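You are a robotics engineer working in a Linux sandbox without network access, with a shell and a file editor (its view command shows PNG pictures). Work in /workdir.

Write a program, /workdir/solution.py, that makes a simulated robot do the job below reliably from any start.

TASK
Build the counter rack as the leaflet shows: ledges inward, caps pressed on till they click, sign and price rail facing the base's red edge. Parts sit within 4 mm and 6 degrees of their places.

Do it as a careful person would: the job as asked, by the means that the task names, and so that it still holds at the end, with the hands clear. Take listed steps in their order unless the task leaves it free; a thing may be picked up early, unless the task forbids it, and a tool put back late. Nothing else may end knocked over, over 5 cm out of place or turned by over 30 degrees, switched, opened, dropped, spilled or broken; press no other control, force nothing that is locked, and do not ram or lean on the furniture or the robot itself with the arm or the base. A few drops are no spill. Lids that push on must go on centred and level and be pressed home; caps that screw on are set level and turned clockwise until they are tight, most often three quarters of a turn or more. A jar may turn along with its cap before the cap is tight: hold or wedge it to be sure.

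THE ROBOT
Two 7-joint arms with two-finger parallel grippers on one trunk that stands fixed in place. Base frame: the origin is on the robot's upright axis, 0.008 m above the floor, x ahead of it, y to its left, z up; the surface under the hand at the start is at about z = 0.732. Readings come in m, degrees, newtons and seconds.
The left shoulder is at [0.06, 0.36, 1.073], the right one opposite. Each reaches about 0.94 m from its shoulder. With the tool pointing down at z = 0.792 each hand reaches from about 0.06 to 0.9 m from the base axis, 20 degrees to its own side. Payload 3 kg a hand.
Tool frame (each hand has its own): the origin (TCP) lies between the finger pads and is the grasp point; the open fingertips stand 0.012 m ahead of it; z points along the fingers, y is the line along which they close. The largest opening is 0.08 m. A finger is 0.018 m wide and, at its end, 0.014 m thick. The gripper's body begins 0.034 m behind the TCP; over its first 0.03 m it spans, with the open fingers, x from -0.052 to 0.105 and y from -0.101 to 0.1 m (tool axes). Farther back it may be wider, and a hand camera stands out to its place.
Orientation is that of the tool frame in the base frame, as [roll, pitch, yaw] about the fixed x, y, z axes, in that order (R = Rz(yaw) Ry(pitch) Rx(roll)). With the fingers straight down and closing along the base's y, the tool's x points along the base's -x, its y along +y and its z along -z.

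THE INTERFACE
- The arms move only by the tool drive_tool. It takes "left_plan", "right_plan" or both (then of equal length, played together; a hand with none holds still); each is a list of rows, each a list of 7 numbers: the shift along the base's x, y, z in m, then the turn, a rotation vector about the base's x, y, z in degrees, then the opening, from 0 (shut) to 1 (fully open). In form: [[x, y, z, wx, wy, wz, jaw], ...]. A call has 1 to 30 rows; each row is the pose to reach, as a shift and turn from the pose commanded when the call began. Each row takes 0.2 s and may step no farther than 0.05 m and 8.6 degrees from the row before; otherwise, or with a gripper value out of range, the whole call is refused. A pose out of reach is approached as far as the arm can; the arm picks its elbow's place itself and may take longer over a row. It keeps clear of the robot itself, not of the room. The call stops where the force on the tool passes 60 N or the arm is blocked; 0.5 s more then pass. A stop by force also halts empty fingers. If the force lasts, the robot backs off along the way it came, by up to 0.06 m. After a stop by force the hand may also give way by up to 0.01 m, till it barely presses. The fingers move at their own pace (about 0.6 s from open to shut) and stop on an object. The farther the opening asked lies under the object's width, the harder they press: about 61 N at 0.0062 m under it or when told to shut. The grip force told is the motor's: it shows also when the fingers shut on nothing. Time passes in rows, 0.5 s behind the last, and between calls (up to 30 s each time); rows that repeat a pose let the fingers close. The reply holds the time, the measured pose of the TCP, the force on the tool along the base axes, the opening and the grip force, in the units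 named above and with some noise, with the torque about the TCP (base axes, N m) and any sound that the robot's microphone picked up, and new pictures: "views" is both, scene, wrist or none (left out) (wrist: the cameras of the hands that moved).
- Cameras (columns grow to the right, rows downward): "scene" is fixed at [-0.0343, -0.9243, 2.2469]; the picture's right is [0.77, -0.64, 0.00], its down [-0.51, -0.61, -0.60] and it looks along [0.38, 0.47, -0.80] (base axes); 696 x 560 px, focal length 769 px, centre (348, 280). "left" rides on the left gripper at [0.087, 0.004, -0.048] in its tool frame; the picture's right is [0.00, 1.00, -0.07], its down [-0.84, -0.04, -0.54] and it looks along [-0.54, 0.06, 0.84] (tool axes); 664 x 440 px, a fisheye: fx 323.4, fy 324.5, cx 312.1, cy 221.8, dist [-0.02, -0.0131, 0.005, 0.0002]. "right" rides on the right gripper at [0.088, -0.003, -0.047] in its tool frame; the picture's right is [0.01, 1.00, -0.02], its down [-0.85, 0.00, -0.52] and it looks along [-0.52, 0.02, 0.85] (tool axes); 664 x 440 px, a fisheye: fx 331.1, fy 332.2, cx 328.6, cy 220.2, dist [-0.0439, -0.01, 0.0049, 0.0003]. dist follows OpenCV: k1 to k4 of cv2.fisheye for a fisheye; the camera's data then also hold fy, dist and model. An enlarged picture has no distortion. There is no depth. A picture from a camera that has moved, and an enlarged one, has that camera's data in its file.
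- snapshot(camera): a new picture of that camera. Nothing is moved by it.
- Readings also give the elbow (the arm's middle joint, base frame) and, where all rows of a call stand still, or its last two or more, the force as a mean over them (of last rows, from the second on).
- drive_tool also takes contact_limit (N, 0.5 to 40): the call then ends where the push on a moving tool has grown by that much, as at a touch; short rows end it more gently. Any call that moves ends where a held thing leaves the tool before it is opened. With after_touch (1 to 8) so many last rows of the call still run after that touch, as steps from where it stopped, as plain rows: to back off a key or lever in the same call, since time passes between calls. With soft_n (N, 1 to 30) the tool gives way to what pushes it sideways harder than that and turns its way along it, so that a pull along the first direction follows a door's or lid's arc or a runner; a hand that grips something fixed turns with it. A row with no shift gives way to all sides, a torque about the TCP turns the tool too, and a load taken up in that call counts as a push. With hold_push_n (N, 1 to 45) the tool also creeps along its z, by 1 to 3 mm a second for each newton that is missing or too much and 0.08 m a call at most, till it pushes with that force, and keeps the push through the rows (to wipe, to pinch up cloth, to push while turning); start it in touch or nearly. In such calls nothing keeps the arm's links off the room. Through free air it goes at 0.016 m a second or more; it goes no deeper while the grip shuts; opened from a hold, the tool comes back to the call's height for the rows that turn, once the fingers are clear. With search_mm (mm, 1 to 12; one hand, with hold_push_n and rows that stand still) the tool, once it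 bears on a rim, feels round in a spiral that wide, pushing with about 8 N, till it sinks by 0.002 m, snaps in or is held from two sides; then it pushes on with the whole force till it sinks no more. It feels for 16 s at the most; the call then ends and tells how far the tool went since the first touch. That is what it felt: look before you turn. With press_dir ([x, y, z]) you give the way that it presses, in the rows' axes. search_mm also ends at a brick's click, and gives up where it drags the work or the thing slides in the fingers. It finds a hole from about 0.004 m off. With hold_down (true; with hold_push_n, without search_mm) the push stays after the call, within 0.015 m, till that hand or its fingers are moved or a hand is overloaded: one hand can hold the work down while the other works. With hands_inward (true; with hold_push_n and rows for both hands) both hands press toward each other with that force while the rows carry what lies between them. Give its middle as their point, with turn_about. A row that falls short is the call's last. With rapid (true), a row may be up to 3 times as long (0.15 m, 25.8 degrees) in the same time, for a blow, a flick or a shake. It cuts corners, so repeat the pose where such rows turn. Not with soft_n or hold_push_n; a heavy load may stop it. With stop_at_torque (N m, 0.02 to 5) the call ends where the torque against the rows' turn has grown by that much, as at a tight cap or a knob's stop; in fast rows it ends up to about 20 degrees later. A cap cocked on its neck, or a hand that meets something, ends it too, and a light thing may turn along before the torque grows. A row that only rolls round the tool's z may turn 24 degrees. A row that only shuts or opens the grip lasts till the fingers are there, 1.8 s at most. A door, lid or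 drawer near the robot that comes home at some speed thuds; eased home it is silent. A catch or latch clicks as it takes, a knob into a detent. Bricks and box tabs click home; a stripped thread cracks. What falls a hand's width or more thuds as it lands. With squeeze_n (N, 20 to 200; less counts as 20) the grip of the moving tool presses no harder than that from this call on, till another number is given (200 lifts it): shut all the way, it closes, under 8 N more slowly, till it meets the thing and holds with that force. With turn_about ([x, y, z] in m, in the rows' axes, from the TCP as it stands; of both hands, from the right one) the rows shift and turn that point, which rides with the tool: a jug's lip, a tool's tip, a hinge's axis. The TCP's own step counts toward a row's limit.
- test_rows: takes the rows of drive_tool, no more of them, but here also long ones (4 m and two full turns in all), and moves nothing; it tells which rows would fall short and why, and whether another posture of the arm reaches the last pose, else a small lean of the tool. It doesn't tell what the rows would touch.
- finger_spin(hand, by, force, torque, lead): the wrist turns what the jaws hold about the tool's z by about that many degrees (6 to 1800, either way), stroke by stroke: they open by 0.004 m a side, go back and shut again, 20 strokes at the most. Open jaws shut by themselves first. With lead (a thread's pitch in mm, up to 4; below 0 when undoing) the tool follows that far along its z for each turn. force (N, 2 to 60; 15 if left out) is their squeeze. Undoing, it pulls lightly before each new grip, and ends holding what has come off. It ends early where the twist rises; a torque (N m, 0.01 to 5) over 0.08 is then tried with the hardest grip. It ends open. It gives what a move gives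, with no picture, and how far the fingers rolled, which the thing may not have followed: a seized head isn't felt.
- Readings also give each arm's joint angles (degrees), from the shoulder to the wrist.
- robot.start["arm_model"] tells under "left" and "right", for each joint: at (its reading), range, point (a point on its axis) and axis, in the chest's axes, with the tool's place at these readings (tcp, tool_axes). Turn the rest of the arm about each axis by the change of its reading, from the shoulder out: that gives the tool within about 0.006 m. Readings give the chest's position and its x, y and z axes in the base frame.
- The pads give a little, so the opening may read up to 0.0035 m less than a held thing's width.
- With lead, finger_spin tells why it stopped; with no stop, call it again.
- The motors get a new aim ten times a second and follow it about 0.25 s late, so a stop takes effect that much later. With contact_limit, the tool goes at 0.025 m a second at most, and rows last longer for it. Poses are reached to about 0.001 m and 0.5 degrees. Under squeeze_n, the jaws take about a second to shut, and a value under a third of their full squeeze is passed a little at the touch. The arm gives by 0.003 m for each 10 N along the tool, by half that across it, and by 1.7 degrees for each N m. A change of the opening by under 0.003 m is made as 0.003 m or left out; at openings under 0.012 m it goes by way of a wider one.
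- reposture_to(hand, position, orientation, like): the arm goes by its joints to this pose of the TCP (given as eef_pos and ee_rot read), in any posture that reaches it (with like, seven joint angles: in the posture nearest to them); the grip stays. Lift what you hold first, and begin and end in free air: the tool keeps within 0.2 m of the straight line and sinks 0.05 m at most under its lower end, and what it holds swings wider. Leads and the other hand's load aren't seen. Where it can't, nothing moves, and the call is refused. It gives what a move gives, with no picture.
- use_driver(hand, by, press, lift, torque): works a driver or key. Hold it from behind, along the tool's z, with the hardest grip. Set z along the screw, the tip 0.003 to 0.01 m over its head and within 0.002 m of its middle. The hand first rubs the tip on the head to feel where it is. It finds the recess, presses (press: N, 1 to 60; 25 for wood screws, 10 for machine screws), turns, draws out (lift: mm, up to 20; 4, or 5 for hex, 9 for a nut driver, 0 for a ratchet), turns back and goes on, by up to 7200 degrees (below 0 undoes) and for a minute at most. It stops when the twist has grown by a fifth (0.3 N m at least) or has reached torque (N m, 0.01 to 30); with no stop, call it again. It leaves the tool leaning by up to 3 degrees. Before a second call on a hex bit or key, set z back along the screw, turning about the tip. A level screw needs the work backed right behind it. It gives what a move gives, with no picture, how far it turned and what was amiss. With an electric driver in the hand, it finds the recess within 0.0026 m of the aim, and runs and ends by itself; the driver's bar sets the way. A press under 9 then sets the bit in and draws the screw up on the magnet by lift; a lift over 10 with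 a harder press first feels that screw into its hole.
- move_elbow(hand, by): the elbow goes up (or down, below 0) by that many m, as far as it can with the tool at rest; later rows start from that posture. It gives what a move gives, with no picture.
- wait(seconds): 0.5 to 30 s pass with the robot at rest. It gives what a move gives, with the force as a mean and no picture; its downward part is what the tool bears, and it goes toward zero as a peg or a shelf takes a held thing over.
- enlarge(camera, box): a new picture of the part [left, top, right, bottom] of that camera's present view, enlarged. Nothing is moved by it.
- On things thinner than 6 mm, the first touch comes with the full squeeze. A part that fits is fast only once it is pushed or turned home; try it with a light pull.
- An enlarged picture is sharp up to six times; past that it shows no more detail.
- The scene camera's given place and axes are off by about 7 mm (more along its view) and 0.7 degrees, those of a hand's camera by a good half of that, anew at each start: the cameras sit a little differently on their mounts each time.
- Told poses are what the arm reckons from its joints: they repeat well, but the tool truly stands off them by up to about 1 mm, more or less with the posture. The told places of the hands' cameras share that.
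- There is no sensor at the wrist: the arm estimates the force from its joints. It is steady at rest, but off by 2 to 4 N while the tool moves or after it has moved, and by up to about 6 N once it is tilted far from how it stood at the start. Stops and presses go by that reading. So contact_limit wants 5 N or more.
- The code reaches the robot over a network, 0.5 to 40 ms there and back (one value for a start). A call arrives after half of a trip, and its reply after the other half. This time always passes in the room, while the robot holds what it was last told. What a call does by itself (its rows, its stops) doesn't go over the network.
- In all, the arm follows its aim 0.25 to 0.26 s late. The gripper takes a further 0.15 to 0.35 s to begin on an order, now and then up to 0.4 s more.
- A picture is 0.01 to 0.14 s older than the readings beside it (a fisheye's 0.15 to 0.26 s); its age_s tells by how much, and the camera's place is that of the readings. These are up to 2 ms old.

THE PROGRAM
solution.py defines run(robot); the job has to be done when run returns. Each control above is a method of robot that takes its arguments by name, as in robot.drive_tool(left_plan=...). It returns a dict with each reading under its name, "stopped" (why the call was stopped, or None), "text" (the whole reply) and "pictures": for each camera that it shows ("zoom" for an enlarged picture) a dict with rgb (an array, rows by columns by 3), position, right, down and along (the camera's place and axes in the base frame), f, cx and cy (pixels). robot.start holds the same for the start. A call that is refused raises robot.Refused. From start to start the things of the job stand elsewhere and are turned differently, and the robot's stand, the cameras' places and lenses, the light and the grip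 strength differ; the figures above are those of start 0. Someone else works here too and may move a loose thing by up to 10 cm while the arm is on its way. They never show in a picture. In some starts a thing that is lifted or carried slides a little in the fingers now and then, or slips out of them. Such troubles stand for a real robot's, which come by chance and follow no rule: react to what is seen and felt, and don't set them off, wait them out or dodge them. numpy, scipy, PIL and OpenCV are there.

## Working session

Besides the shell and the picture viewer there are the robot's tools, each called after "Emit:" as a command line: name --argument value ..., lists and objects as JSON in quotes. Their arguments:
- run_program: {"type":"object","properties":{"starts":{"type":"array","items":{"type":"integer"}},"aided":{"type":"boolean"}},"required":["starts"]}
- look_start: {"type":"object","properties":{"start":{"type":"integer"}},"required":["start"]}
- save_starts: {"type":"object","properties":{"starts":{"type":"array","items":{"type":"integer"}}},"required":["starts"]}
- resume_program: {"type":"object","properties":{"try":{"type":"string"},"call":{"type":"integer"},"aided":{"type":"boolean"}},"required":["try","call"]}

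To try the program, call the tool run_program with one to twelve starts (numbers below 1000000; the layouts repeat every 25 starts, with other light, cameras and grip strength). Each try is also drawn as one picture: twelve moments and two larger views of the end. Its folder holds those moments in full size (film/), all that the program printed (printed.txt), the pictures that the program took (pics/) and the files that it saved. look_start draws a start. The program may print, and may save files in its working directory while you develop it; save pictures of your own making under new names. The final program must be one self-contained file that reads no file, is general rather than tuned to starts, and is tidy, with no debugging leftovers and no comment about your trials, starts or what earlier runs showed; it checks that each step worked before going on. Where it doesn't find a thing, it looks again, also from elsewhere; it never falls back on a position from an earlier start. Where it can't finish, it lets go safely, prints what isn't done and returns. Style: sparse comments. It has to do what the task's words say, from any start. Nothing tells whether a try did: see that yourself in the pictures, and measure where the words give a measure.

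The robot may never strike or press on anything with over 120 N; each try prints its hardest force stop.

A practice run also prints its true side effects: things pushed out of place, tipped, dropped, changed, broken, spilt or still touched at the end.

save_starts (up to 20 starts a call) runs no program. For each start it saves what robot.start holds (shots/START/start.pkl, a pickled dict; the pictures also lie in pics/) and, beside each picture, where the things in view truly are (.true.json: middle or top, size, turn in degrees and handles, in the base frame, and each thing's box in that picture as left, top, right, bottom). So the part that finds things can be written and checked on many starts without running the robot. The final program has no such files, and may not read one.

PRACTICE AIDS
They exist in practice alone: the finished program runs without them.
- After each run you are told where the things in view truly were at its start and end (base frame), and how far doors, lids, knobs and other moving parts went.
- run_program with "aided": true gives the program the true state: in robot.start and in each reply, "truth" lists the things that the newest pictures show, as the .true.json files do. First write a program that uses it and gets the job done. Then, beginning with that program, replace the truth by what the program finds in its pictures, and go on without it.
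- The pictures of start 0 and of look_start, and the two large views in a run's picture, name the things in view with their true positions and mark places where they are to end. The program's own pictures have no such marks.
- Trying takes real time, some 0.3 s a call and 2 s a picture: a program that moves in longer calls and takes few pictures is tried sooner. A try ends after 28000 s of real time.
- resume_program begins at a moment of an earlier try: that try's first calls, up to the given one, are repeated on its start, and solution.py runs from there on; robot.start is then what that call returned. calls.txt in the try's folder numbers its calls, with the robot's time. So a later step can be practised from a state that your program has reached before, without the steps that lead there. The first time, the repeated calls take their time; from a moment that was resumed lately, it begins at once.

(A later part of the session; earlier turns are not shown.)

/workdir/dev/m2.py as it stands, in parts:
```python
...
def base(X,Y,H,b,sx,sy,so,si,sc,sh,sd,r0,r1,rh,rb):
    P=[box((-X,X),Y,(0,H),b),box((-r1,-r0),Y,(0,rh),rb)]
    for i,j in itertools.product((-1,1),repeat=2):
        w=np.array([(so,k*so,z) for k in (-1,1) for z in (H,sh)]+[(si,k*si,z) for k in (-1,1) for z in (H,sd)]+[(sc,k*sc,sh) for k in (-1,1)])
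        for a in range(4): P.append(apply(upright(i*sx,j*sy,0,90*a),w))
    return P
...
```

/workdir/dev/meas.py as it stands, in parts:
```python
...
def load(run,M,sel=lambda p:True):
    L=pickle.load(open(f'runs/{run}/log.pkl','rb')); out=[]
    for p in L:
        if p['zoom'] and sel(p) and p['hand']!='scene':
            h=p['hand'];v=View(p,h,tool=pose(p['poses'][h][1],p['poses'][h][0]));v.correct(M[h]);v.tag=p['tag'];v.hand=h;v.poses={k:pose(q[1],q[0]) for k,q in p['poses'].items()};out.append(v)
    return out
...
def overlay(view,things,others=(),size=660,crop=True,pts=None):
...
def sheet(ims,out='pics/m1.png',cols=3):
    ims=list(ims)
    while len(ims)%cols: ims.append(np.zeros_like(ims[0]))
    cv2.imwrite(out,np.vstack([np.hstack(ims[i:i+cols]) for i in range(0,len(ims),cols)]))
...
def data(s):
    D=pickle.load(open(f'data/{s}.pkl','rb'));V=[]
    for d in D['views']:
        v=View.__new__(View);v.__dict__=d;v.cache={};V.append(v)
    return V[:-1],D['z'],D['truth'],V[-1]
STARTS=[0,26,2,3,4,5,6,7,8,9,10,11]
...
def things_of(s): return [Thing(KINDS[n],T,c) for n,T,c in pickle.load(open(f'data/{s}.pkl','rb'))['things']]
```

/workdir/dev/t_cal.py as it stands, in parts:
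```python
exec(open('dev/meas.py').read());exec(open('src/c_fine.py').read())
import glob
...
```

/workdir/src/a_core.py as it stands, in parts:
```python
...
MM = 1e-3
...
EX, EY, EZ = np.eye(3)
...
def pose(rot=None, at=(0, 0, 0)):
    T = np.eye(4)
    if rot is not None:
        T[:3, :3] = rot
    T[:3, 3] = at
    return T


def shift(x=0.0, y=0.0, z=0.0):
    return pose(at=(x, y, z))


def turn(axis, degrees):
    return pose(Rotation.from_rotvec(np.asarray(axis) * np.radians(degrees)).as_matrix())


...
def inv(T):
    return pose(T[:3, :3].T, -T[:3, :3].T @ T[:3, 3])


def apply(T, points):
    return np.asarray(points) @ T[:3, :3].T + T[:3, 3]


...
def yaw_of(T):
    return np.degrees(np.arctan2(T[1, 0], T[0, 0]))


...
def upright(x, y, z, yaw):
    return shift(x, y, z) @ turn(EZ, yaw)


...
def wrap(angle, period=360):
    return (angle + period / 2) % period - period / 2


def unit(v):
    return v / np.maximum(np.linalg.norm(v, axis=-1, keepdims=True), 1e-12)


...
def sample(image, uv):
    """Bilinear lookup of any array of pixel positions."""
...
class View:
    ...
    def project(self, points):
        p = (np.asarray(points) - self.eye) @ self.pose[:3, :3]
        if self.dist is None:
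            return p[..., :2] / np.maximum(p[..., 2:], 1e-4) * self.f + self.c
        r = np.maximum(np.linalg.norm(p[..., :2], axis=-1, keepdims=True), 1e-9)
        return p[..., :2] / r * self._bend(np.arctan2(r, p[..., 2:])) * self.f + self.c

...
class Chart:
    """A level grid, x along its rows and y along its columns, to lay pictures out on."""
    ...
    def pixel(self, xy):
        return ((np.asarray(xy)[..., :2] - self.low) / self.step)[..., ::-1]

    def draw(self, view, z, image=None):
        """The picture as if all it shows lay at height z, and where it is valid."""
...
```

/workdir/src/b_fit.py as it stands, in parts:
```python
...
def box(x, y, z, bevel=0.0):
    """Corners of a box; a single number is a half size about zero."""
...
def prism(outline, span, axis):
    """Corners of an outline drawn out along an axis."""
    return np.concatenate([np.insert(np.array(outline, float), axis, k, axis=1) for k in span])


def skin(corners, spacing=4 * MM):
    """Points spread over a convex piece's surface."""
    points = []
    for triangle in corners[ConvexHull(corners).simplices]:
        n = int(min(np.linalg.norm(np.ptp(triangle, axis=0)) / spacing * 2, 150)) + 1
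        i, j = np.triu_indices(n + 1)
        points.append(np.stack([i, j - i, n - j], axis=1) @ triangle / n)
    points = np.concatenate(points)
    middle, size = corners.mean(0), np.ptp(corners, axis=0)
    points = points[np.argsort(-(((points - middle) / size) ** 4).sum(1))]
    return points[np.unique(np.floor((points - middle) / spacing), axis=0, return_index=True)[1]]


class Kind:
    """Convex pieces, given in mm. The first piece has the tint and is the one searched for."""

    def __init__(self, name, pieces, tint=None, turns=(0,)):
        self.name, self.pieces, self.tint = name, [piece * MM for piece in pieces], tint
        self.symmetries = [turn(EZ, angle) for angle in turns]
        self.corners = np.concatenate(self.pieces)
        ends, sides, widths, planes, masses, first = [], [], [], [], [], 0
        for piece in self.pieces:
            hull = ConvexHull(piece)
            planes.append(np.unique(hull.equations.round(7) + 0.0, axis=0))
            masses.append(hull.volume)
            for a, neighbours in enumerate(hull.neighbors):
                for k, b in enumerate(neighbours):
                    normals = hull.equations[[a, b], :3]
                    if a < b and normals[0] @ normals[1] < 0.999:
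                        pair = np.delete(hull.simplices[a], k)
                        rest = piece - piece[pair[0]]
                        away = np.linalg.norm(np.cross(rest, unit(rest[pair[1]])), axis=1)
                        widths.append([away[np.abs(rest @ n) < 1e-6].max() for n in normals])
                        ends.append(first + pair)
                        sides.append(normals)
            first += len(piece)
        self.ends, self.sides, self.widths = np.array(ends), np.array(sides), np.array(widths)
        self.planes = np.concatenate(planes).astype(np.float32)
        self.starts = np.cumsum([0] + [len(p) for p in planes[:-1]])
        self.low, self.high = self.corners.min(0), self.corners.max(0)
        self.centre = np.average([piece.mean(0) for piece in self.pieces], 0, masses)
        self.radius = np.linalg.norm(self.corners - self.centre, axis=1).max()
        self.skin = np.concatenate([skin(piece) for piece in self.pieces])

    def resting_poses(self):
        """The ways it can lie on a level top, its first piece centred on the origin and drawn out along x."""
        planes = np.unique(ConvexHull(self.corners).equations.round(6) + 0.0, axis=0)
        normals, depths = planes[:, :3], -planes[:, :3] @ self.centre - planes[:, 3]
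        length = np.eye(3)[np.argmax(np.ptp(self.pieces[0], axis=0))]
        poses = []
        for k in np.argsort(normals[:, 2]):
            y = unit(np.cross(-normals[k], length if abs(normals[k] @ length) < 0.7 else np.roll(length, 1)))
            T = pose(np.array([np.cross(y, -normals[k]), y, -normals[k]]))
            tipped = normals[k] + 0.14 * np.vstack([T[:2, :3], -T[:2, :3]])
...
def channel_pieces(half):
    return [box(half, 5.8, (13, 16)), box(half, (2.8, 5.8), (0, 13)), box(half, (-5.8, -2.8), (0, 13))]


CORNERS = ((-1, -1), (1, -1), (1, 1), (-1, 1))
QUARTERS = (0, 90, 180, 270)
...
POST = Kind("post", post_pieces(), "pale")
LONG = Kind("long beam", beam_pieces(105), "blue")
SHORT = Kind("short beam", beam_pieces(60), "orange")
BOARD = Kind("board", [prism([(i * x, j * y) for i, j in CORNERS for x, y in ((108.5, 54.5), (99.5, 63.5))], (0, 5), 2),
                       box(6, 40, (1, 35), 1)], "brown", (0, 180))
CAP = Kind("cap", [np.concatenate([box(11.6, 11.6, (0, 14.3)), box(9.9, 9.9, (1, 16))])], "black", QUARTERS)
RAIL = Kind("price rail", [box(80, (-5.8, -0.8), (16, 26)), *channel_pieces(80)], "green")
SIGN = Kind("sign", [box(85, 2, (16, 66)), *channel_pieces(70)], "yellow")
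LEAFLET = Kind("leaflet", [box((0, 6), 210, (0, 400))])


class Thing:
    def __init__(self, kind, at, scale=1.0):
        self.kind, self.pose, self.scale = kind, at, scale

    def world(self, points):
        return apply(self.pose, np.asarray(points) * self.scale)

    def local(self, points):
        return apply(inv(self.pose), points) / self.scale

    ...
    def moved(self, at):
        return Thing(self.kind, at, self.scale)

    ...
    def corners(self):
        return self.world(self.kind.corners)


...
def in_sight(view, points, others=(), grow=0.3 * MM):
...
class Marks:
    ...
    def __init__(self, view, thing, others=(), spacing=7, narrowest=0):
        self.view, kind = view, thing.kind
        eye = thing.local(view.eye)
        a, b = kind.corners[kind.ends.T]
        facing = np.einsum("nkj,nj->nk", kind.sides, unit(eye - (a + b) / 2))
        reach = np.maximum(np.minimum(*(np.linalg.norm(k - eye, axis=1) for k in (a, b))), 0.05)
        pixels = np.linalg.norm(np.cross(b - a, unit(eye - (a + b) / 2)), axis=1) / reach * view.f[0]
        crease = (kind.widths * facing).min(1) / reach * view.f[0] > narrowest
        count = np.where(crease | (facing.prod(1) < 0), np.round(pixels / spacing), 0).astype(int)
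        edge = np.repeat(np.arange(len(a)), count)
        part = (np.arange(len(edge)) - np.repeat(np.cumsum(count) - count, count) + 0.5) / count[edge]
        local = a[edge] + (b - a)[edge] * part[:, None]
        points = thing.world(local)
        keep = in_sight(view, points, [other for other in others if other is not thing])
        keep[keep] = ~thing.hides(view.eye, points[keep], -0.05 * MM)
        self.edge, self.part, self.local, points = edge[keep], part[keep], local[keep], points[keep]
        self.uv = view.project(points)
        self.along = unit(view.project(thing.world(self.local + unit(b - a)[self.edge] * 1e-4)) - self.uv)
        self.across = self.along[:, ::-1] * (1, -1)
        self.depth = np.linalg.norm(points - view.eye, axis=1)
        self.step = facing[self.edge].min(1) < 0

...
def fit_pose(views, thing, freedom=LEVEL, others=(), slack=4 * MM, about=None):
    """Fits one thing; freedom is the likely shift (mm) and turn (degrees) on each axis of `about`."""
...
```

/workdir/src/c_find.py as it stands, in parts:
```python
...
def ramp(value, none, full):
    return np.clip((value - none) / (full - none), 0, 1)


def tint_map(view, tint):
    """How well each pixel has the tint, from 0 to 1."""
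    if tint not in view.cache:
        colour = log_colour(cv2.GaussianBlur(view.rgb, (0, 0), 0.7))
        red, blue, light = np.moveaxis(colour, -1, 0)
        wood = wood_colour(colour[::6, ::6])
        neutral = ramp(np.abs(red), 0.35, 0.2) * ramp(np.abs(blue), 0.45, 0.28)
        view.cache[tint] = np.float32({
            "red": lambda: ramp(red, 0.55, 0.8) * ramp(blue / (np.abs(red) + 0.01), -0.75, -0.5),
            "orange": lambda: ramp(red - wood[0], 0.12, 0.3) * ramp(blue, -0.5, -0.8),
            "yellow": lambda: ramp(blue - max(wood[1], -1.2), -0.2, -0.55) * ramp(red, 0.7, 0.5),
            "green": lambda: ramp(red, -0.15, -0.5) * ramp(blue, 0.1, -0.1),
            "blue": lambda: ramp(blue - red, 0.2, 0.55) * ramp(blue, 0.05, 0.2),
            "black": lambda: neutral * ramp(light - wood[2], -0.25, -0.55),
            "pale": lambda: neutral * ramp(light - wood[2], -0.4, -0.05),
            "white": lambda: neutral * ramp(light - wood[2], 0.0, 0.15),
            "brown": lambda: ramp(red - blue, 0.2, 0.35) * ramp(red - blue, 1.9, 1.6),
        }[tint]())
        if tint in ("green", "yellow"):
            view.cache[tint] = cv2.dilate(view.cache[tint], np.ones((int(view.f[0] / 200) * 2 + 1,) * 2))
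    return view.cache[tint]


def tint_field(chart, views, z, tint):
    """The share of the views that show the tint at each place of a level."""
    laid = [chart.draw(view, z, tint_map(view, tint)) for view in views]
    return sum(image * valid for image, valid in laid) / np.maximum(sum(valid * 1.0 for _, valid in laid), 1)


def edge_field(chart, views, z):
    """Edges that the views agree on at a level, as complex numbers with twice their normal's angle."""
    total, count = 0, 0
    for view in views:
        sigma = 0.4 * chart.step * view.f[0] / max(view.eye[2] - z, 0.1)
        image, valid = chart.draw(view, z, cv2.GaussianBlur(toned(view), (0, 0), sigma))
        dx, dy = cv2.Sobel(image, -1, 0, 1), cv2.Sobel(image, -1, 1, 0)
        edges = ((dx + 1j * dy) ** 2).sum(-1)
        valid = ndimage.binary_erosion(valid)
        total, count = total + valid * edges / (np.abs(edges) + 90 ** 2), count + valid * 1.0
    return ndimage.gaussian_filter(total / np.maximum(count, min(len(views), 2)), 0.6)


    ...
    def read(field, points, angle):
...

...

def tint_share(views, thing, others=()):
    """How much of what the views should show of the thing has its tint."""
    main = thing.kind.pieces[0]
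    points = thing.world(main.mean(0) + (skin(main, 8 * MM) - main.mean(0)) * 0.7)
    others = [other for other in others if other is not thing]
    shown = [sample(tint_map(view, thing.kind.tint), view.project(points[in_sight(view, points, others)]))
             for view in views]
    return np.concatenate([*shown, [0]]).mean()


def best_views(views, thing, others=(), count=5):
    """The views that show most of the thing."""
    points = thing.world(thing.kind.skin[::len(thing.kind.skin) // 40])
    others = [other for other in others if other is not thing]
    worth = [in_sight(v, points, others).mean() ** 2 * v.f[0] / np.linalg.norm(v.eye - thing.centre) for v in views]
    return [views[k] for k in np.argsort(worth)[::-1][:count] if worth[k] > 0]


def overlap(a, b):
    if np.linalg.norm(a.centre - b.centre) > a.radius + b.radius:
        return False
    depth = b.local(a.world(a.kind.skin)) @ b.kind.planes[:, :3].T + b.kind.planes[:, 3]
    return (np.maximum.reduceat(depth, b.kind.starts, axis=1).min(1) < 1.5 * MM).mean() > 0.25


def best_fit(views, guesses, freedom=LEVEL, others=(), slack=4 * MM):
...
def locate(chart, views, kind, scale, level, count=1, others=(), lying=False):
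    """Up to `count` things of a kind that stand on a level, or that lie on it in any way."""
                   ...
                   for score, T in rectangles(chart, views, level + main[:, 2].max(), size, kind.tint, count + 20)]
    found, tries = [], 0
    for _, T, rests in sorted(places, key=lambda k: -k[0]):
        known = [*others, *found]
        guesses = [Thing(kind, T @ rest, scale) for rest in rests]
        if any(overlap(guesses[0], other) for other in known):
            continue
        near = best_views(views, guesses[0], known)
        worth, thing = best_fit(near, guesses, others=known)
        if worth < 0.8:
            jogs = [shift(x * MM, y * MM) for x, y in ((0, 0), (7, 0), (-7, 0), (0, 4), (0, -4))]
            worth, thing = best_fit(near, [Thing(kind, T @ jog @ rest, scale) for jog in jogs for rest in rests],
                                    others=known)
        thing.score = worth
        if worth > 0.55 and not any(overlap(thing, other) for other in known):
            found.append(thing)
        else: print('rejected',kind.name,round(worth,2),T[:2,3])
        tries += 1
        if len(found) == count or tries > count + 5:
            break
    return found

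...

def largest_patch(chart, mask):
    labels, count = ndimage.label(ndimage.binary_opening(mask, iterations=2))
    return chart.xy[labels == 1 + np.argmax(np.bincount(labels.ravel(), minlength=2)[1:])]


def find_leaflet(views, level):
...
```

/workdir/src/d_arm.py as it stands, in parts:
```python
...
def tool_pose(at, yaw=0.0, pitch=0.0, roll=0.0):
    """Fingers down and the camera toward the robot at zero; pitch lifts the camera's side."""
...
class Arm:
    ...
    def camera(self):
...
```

View /workdir/pics/m1.png

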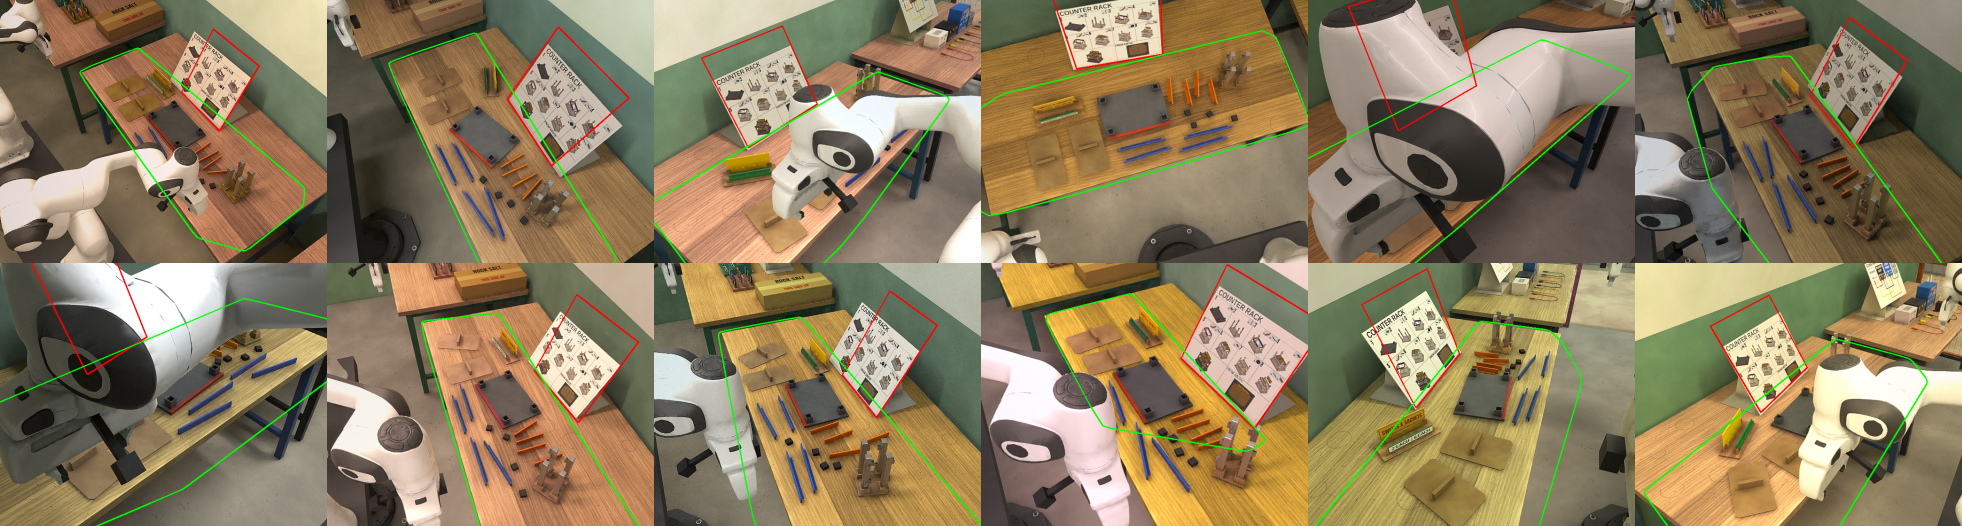

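```bash
cd /workdir && python3 - <<'E'
s=open('src/c_find.py').read()
s=s.replace('''            "white": lambda: neutral * ramp(light - wood[2], 0.0, 0.15),
''','')
i=s.index('def largest_patch(')
s=s[:i]+'''def find_leaflet(views, base):
    """The leaflet's board behind the base, from the near edge of its paper."""
    level = base.pose[2, 3]
    chart = Chart((base.corners[:, 0].max() + 0.01, -0.6), (1.15, 0.6), 2 * MM)
    paper = ndimage.binary_closing(tint_field(chart, views, level + 8 * MM, "pale") > 0.55, iterations=2)
    labels, _ = ndimage.label(ndimage.binary_opening(paper, iterations=2))
    patch = chart.xy[labels == 1 + np.argmax(np.bincount(labels.ravel(), minlength=2)[1:])]
    if len(patch) < 1500:
        return []
    outline = cv2.approxPolyDP(cv2.convexHull(np.float32(patch)), 5 * MM, True)[:, 0]
    edge = max(outline - np.roll(outline, -1, 0), key=lambda d: d[1])
    frame = upright(0, 0, level, np.degrees(np.arctan2(-edge[0], edge[1])))
    x, y = (patch @ frame[:2, :2]).T
    y = y[x < x.min() + 0.03]
    foot = frame @ shift(x.min() - 4 * MM, (y.min() + y.max()) / 2)
    return [Thing(LEAFLET, foot @ turn(EY, 20), np.array([1, np.ptp(y) / 0.41, 1]))]


def find_bench(views, level, things):
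    """The near, left and right sides of the bench top, as rows of outward normal and distance."""
    chart = Chart((0.36, -0.9), (0.85, 0.9), 3 * MM)
    edges = edge_field(chart, views, level)
    used = np.concatenate([thing.corners[:, :2] for thing in things])

    def side(yaw):
        normal = turn(EZ, yaw)[:2, 0]
        start = (used @ normal).max() + 3 * MM
        bins = np.clip((chart.xy @ normal - start) / chart.step + 1, 0, 90).astype(int)
        strength = ndimage.mean(-(edges * np.exp(2j * np.radians(yaw))).real, bins, np.arange(1, bins.max() - 1))
        strength[np.bincount(bins.ravel())[1:-2] < 120] = 0
        return strength.max(), [*normal, start + chart.step * np.argmax(strength > 0.75 * strength.max())]

    yaw = max(np.arange(168, 192, 0.4), key=lambda yaw: side(yaw)[0])
    return np.array([side(yaw + k)[1] for k in (0, 90, -90)])
'''
s=s.replace("edges = ((dx + 1j * dy) ** 2).sum(-1)","edges = ((dx + 1j * dy) ** 2).sum(-1)")
s=s.replace("ndimage.mean(-(edges * np.exp(2j *","ndimage.mean((edges * np.exp(-2j *")
open('src/c_find.py','w').write(s)
E
cat > dev/t.py <<'E'
exec(open('dev/meas.py').read());exec(open('src/c_fine.py').read())
ims=[]
for s in STARTS:
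    V,z,tr,S=data(s);T=things_of(s);L=find_leaflet(V,T[0])[0];B=find_bench(V,z,T[:15])
    ch=Chart((.38,-.95),(1.1,.8),.0036)
    La=[ch.draw(v,z) for v in V]
    im=np.ma.median(np.ma.array([a for a,_ in La],mask=[np.repeat(~b[...,None],3,2) for _,b in La]),axis=0).filled(0).astype(np.uint8)[...,::-1].copy()
    cv2.polylines(im,[cv2.convexHull(np.int32(ch.pixel(L.corners)))],True,(0,0,255),1)
    P=ch.xy[(ch.xy@B[:,:2].T-B[:,2]).max(-1)<0]
    cv2.polylines(im,[cv2.convexHull(np.int32(ch.pixel(P)))],True,(0,255,0),1)
    ims.append(im[::-1,::-1])
    things=[T[0],L];sc=T[0].scale;ch=Chart((.42,-.75),(1.05,.65),.002);t=time.time()
    for kind,lv,n in ((POST,12,4),(LONG,0,4),(SHORT,0,4),(BOARD,0,2),(CAP,0,4),(RAIL,18,1),(SIGN,18,1)):
        things+=locate(ch,V,kind,sc,z+lv*MM*sc,n,things)
    out=[]
    for th in things[2:]:
        k=th.kind;c=th.world((k.low+k.high)/2);d=min([np.linalg.norm(c[:2]-q['centre'][:2])*1e3 for q in tr if k.name in q['name']],default=0)
        out.append('%s%d%s'%(k.name[:2],th.score*100,':%.1f'%d if 1.5<d<50 else ''))
    print(s,'%.0fs'%(time.time()-t),*out)
sheet(ims,cols=4)
E
python3 dev/t.py
```

```text
0 9s po68 po75 po69 po76 lo91 lo95 lo90 lo95 sh90 sh87 sh93 sh95 bo83 bo89 ca98 ca97 ca98 ca98 pr64:6.8 si76
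26 8s po75 po69 po78 po79 lo92 lo96 lo95 lo89 sh89 sh93 sh94 sh90 bo85 bo88 ca98 ca96 ca98 ca96 pr84 si87
2 6s po81 po81 po83 po80 lo94 lo95 lo97 lo93 sh97 sh94 sh92 sh97 bo81 bo83 ca98 ca98 ca98 ca98 pr82 si78
3 8s po73 po80 po78 po79 lo93 lo97 lo90 lo96 sh93 sh93 sh93 sh95 bo87 bo90 ca98 ca95 ca97 ca98 pr72:7.0 si82
4 8s po71 po72 po78 po77 lo96 lo96 lo98 lo91 sh89 sh92 sh92 sh93 bo91 bo82 ca98 ca98 ca98 ca98 pr68:6.9 si74
5 8s po75 po81 po78 po80 lo94 lo93 lo94 lo96 sh91 sh92 sh92 sh95 bo91 bo87 ca96 ca98 ca95 ca95 pr86 si79
6 9s po60 po76 po77 po78 lo90 lo97 lo96 lo93 sh95 sh83 sh88 sh93 bo75 bo80 ca98 ca98 ca96 ca98 pr67:4.7 si80
7 9s po68 po72 po76 po70 lo96 lo88 lo95 lo98 sh95 sh89 sh95 sh94 bo81 bo87 ca95 ca98 ca98 ca98 pr73 si78
8 8s po80 po76:9.1 po78 po78 lo94 lo96 lo92 lo93 sh93 sh95 sh92 sh95 bo89 bo90 ca98 ca98 ca98 ca98 pr91 si82
9 9s po72 po63 po73 po74 lo96 lo96 lo96 lo94 sh88:1.6 sh87 sh85 sh84 bo88 bo86 ca98 ca97 ca97 ca98 pr85 si73
10 9s po76 po73 po79 po80 lo96 lo93 lo95 lo96 sh92 sh93 sh97 sh94 bo76 bo73 ca98 ca98 ca98 ca98 pr67:1.6 si80
rejected post 0.36 [0.91 0.02]
rejected post 0.55 [ 0.97 -0.02]
11 11s po55 po72 po69 po73 lo90 lo96 lo95 lo90 sh89 sh92 sh90 sh86 bo84 bo85 ca98 ca98 ca97 ca67 pr88 si83
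```

View /workdir/pics/m1.png

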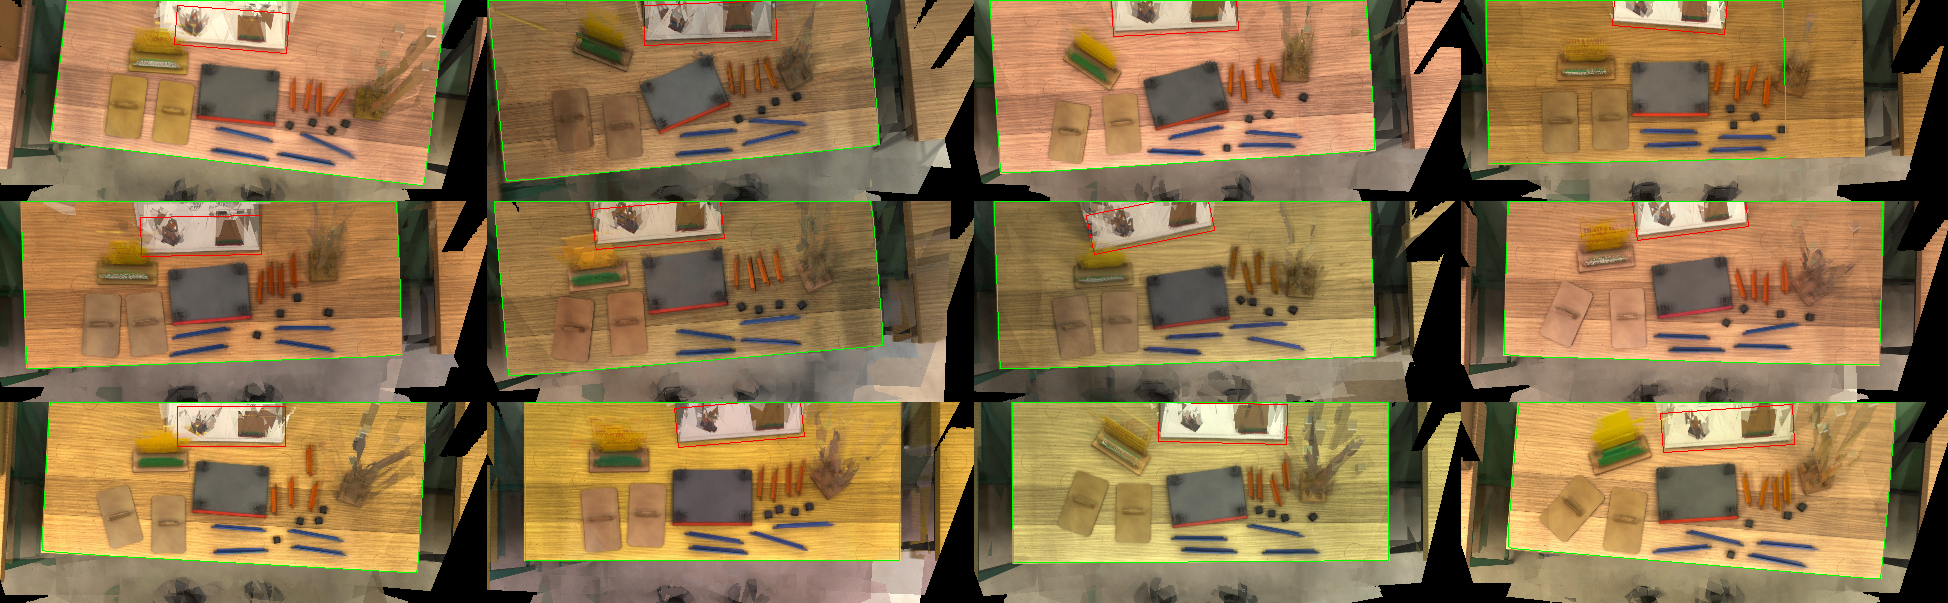

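```bash
cd /workdir && sed -i 's/chart.step + 1, 0, 90)/chart.step + 1, 0, 130)/' src/c_find.py && cat > dev/t.py <<'E'
exec(open('dev/meas.py').read())
ims=[]
for s in (0,4):
  V,z,tr,_=data(s);T=things_of(s);sc=T[0].scale
  r=locate(Chart((.7,.1),(1.05,.65),.002),V,RAIL,sc,z+.018*sc)[0];q=[q for q in tr if 'rail' in q['name']][0]
  print(r.pose[:3,3],yaw_of(r.pose),q,r.local(q['centre'])*1e3)
  t=Thing(RAIL,upright(*q['centre'][:2],z+.018*sc,q['yaw']),sc);W=best_views(V,t);print(fit_pose(W,t,(2,2,2,0,0,2),slack=2*MM),t.local(q['centre'])*1e3,(t.pose[2,3]-z)*1e3)
  ims+=[overlay(W[0],[r],T[:-2],500),overlay(W[0],[t],T[:-2],500)]
sheet(ims,cols=4)
E
python3 dev/t.py
```

```text
[0.85 0.23 0.75] 86.49543086688568 {'name': 'green price rail', 'centre': [0.852, 0.233, 0.764], 'size': [0.161, 0.012, 0.026], 'yaw': -94.0, 'tilt': 0, 'foot_top_z': [0.75, 0.777]} [ 0.3  -6.77 13.46]
0.627344652925164 [-0.29  0.52 10.44] 21.05576340486848
[0.81 0.34 0.75] 88.95297324240146 {'name': 'green price rail', 'centre': [0.814, 0.343, 0.768], 'size': [0.162, 0.012, 0.026], 'yaw': -91.0, 'tilt': 0, 'foot_top_z': [0.754, 0.781]} [ 0.44 -6.79 13.11]
0.6483492284016931 [ 0.54 -0.22 12.73] 18.591228753730316
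```

View /workdir/pics/m1.png

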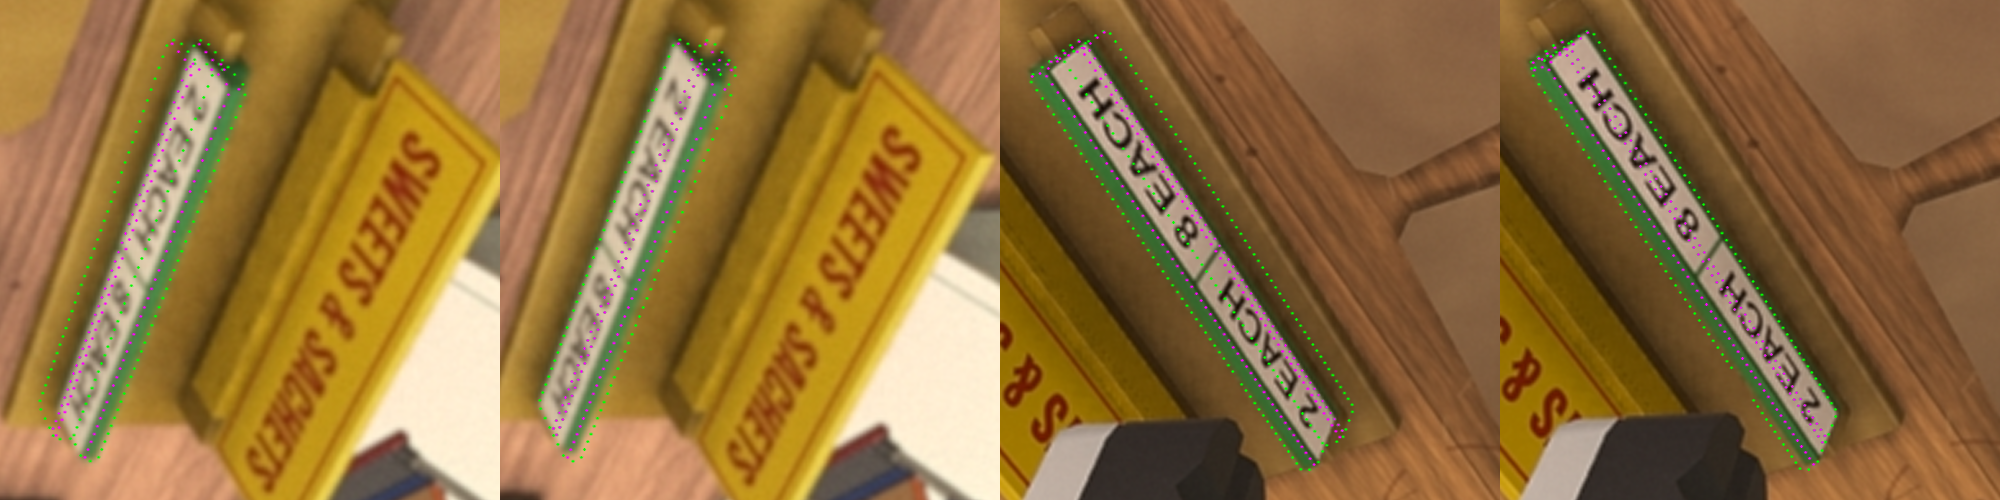

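```bash
cd /workdir && python3 - <<'E'
s=open('src/b_fit.py').read()
s=s.replace('''    def __init__(self, name, pieces, tint=None, turns=(0,)):
        self.name, self.pieces, self.tint = name, [piece * MM for piece in pieces], tint
''','''    def __init__(self, name, pieces, tint=None, turns=(0,), print_at=None):
        self.name, self.pieces, self.tint, self.print_at = name, [piece * MM for piece in pieces], tint, print_at
''')
s=s.replace('''        self.ends, self.sides, self.widths = np.array(ends), np.array(sides), np.array(widths)
''','')
s=s.replace('''        self.skin = np.concatenate([skin(piece) for piece in self.pieces])
''','''        self.skin = np.concatenate([skin(piece) for piece in self.pieces])
        middles, (a, b) = self.corners[np.array(ends)].mean(1), np.swapaxes(sides, 0, 1) * 0.1 * MM
        rooted = self.gaps(middles + a + b) < 0
        real = rooted | (np.minimum(self.gaps(middles + a - b), self.gaps(middles - a + b)) > 0)
        self.ends, self.sides, self.widths, self.rooted = (np.array(k)[real] for k in (ends, sides, widths, rooted))

    def gaps(self, points):
        """At least how far each point is outside the shape."""
        heights = self.planes[:, :3] @ np.float32(points).T + self.planes[:, 3:]
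        return np.min([part.max(0) for part in np.split(heights, self.starts[1:])], axis=0)
''')
s=s.replace('''def skin(corners, spacing=4 * MM):
    """Points spread over a convex piece's surface."""
''','''def skin(corners):
    """Points spread over a convex piece's surface."""
    spacing = np.clip(np.median(np.ptp(corners, axis=0)) / 12, 3.5 * MM, 10 * MM)
''')
s=s.replace("self.step = facing[self.edge].min(1) < 0","self.step = ((facing.min(1) < 0) & ~kind.rooted)[self.edge]")
s=s.replace('''*channel_pieces(80)], "green")''','''*channel_pieces(80), box(78, (-6, -5.5), (2, 24))],
            "green", print_at=13)''').replace('''*channel_pieces(70)], "yellow")''','''*channel_pieces(70)], "yellow", print_at=41)''')
s=s.replace('''(0, 400))])
''','''(0, 400))])
FINGER = Kind("finger", [prism([(0, 12), (14, 12), (15, -2), (0, -2)], (-9, 9), 0),
                         prism([(0, -2), (15, -2), (25, -20), (25, -36), (0, -36)], (-10.5, 10.5), 0)])
''')
s=s.replace('''CORNERS = (''','''def hand_pieces(camera):
    """The gripper without its fingers, in the tool's frame, with its camera on a rod."""
    cube = apply(pose(camera[:3, :3], camera[:3, 3] / MM), box(13, 13, (-28, -1)))
    rod = np.concatenate([box(4, 6, 4) + end for end in ((28, 0, -95), cube.mean(0))])
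    ring = [47 * turn(EZ, angle)[:2, 0] for angle in range(15, 360, 30)]
    return [np.concatenate([box(20, 101, (-35, -34)), box(31, 101, (-106, -95))]), box((-52, -20), 30, (-85, -47)),
            cube, rod, prism(ring, (-300, -106), 2), box((0, 62), (-62, 0), (-150, -112), 8)]


CORNERS = (''')
open('src/b_fit.py','w').write(s)
s=open('src/c_find.py').read()
i=s.index('def tint_share');j=s.index('def best_views')
s=s[:i]+'''def faces_right(views, thing, others=()):
    """Above 0 if the views show print on the thing's front and none on its back."""
    if thing.kind.print_at is None:
        return 1.0
    line = thing.world(np.linspace((-60, -2, thing.kind.print_at), (60, -2, thing.kind.print_at), 80) * MM)
    votes = 0.0
    for view in views:
        seen = in_sight(view, line, [other for other in others if other is not thing])
        front = unit(line[40] - view.eye) @ thing.pose[:3, 1]
        if seen.sum() > 40 and abs(front) > 0.25:
            shade = np.log(sample(view.rgb, view.project(line[seen]))[:, 1] + 12.0)
            votes += front * (1 if np.median(np.abs(shade[2:] - shade[:-2])) > 0.05 else -1)
    return votes


'''+s[j:]
s=s.replace('''    depth = b.local(a.world(a.kind.skin)) @ b.kind.planes[:, :3].T + b.kind.planes[:, 3]
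    return (np.maximum.reduceat(depth, b.kind.starts, axis=1).min(1) < 1.5 * MM).mean() > 0.25''','''    return (b.kind.gaps(b.local(a.world(a.kind.skin))) < 1.5 * MM).mean() > 0.25''')
s=s.replace('''        worth, thing = best_fit(near, guesses, others=known)
        if worth < 0.8:
            jogs = [shift(x * MM, y * MM) for x, y in ((0, 0), (7, 0), (-7, 0), (0, 4), (0, -4))]
            worth, thing = best_fit(near, [Thing(kind, T @ jog @ rest, scale) for jog in jogs for rest in rests],
                                    others=known)
''','''        guesses = [guess for guess in guesses if faces_right(views, guess, known) >= 0] or guesses
        jogged = [guess.moved(T @ shift(x * MM, y * MM) @ inv(T) @ guess.pose) for guess in guesses
                  for x, y in ((7, 0), (-7, 0), (0, 4), (0, -4))]
        worth, thing = best_fit(near, guesses, others=known)
        if worth < 0.75:
            worth, thing = best_fit(near, [thing, *jogged], others=known)
''')
open('src/c_find.py','w').write(s)
E
cat > dev/t.py <<'E'
exec(open('dev/meas.py').read());exec(open('src/d_arm.py').read())
for s in STARTS:
  V,z,tr,_=data(s);T=things_of(s);sc=T[0].scale;o=[]
  for k in (RAIL,SIGN):
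    r=locate(Chart((.7,.1),(1.05,.65),.002),V,k,sc,z+.018*sc)[0];q=[q for q in tr if k.name in q['name']][0]
    o+=[round(r.score,2),round(faces_right(V,r),1),round(wrap(yaw_of(r.pose)-q['yaw'])),r.local(q['centre'])[:2]*1e3]
  print(s,*o)
posts=[Thing(POST,upright(.07*i,.115*j,0,y)) for (i,j),y in zip(CORNERS,QUARTERS)]
for s in (1,2,8):
  class R: start=pickle.load(open(f'shots/{s}/start.pkl','rb'))
  a=Arm(R,'right');H=Kind('hand',hand_pieces(a.camera));print(a.camera[:3,3]*1e3)
  for sc in (.94,1.):
    cloud=np.concatenate([p.world(POST.skin) for p in posts[:2]])*sc;cloud=cloud[cloud[:,2]>.06]
    for up in (0,5,10):
      best=[]
      for x in range(-56,57,4):
        for h in (22,26,29):
          for p in range(-40,41,5):
            G=shift(0,-.115*sc,.047*sc+up*MM)@tool_pose((x*MM,0,(h-24+24*sc)*MM),0,p)
            best.append((round(float(H.gaps(apply(inv(G),cloud)).min())*1e3,1),x,h,p))
      print(sc,up,sorted(best)[::-1][:4])
E
python3 dev/t.py
```

```text
0 0.71 3.0 0 [-0.75 -0.41] 0.77 3.2 0 [-0.15  0.43]
26 0.94 3.1 0 [-0.16 -0.56] 0.97 2.1 0 [-0.34 -0.65]
2 0.89 2.4 0 [0.12 0.35] 0.86 2.7 0 [ 0.28 -0.2 ]
3 0.72 0.4 0 [-0.7  -0.37] 0.91 1.9 0 [-0.96  0.43]
4 0.69 1.1 0 [-0.42 -0.29] 0.86 3.2 0 [-0.44  1.02]
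5 0.93 3.3 0 [-0.33  0.19] 0.9 2.0 0 [ 0.12 -0.39]
6 0.75 0.2 0 [ 0.61 -0.05] 0.81 3.0 0 [ 0.5  -0.32]
7 0.74 2.4 0 [ 0.11 -0.16] 0.84 2.7 0 [0.59 0.56]
8 0.96 4.8 0 [0.18 0.39] 0.86 4.0 0 [0.45 0.33]
9 0.95 3.1 0 [-0.11 -0.48] 0.83 2.8 0 [-0.78  0.53]
10 0.76 1.6 0 [-1.06 -0.54] 0.79 2.7 0 [0.03 0.08]
11 0.94 3.3 0 [-0.14 -0.55] 0.92 3.3 0 [-0.   -0.64]
[ 88.8   3.  -47.8]
0.94 0 [(1.0, -48, 29, 30), (0.9, -52, 29, 30), (0.2, -44, 29, 25), (0.1, -48, 29, 25)]
0.94 5 [(3.7, -40, 29, 25), (2.9, -48, 29, 30), (2.7, -44, 29, 25), (2.5, -40, 29, 20)]
0.94 10 [(5.6, -36, 29, 20), (4.6, -32, 29, 15), (4.6, -40, 29, 25), (4.5, -40, 26, 25)]
1.0 0 [(-3.8, -36, 29, 10), (-3.8, -44, 29, 15), (-3.9, -4, 29, 5), (-3.9, -4, 29, -5)]
1.0 5 [(0.9, -48, 29, 30), (0.7, -52, 29, 30), (0.2, -44, 29, 30), (-0.4, -56, 29, 30)]
1.0 10 [(5.4, -48, 29, 30), (3.9, -44, 29, 25), (3.8, -40, 29, 25), (3.1, -36, 29, 25)]
[ 88.1  -1.6 -52.7]
0.94 0 [(2.3, -40, 29, 25), (2.2, -44, 29, 25), (1.2, -36, 29, 25), (1.0, -48, 29, 30)]
0.94 5 [(4.6, -36, 29, 20), (3.8, -40, 26, 25), (3.7, -40, 29, 25), (3.5, -44, 26, 25)]
0.94 10 [(5.9, -32, 29, 15), (5.6, -36, 29, 20), (5.5, -28, 29, 15), (4.9, -36, 26, 20)]
1.0 0 [(-2.0, -48, 29, 30), (-2.3, -44, 29, 30), (-2.4, -52, 29, 30), (-2.8, -56, 29, 30)]
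1.0 5 [(2.9, -48, 29, 30), (2.5, -52, 29, 30), (1.3, -36, 29, 25), (1.2, -40, 29, 25)]
1.0 10 [(5.4, -44, 29, 25), (5.4, -48, 29, 30), (4.7, -40, 29, 25), (4.6, -48, 26, 30)]
[ 90.2   3.8 -52.5]
0.94 0 [(2.7, -40, 29, 25), (2.6, -44, 29, 25), (1.2, -36, 29, 25), (1.0, -48, 29, 30)]
0.94 5 [(5.2, -36, 29, 20), (3.8, -40, 26, 25), (3.7, -40, 29, 25), (3.5, -44, 26, 25)]
0.94 10 [(5.9, -32, 29, 15), (5.6, -36, 29, 20), (5.5, -28, 29, 15), (4.9, -36, 26, 20)]
1.0 0 [(-1.5, -48, 29, 30), (-2.0, -52, 29, 30), (-2.3, -44, 29, 30), (-2.5, -56, 29, 30)]
1.0 5 [(3.4, -48, 29, 30), (3.0, -52, 29, 30), (1.8, -36, 29, 25), (1.7, -40, 29, 25)]
1.0 10 [(6.5, -40, 29, 25), (5.4, -44, 29, 25), (5.4, -48, 29, 30), (4.6, -48, 26, 30)]
```

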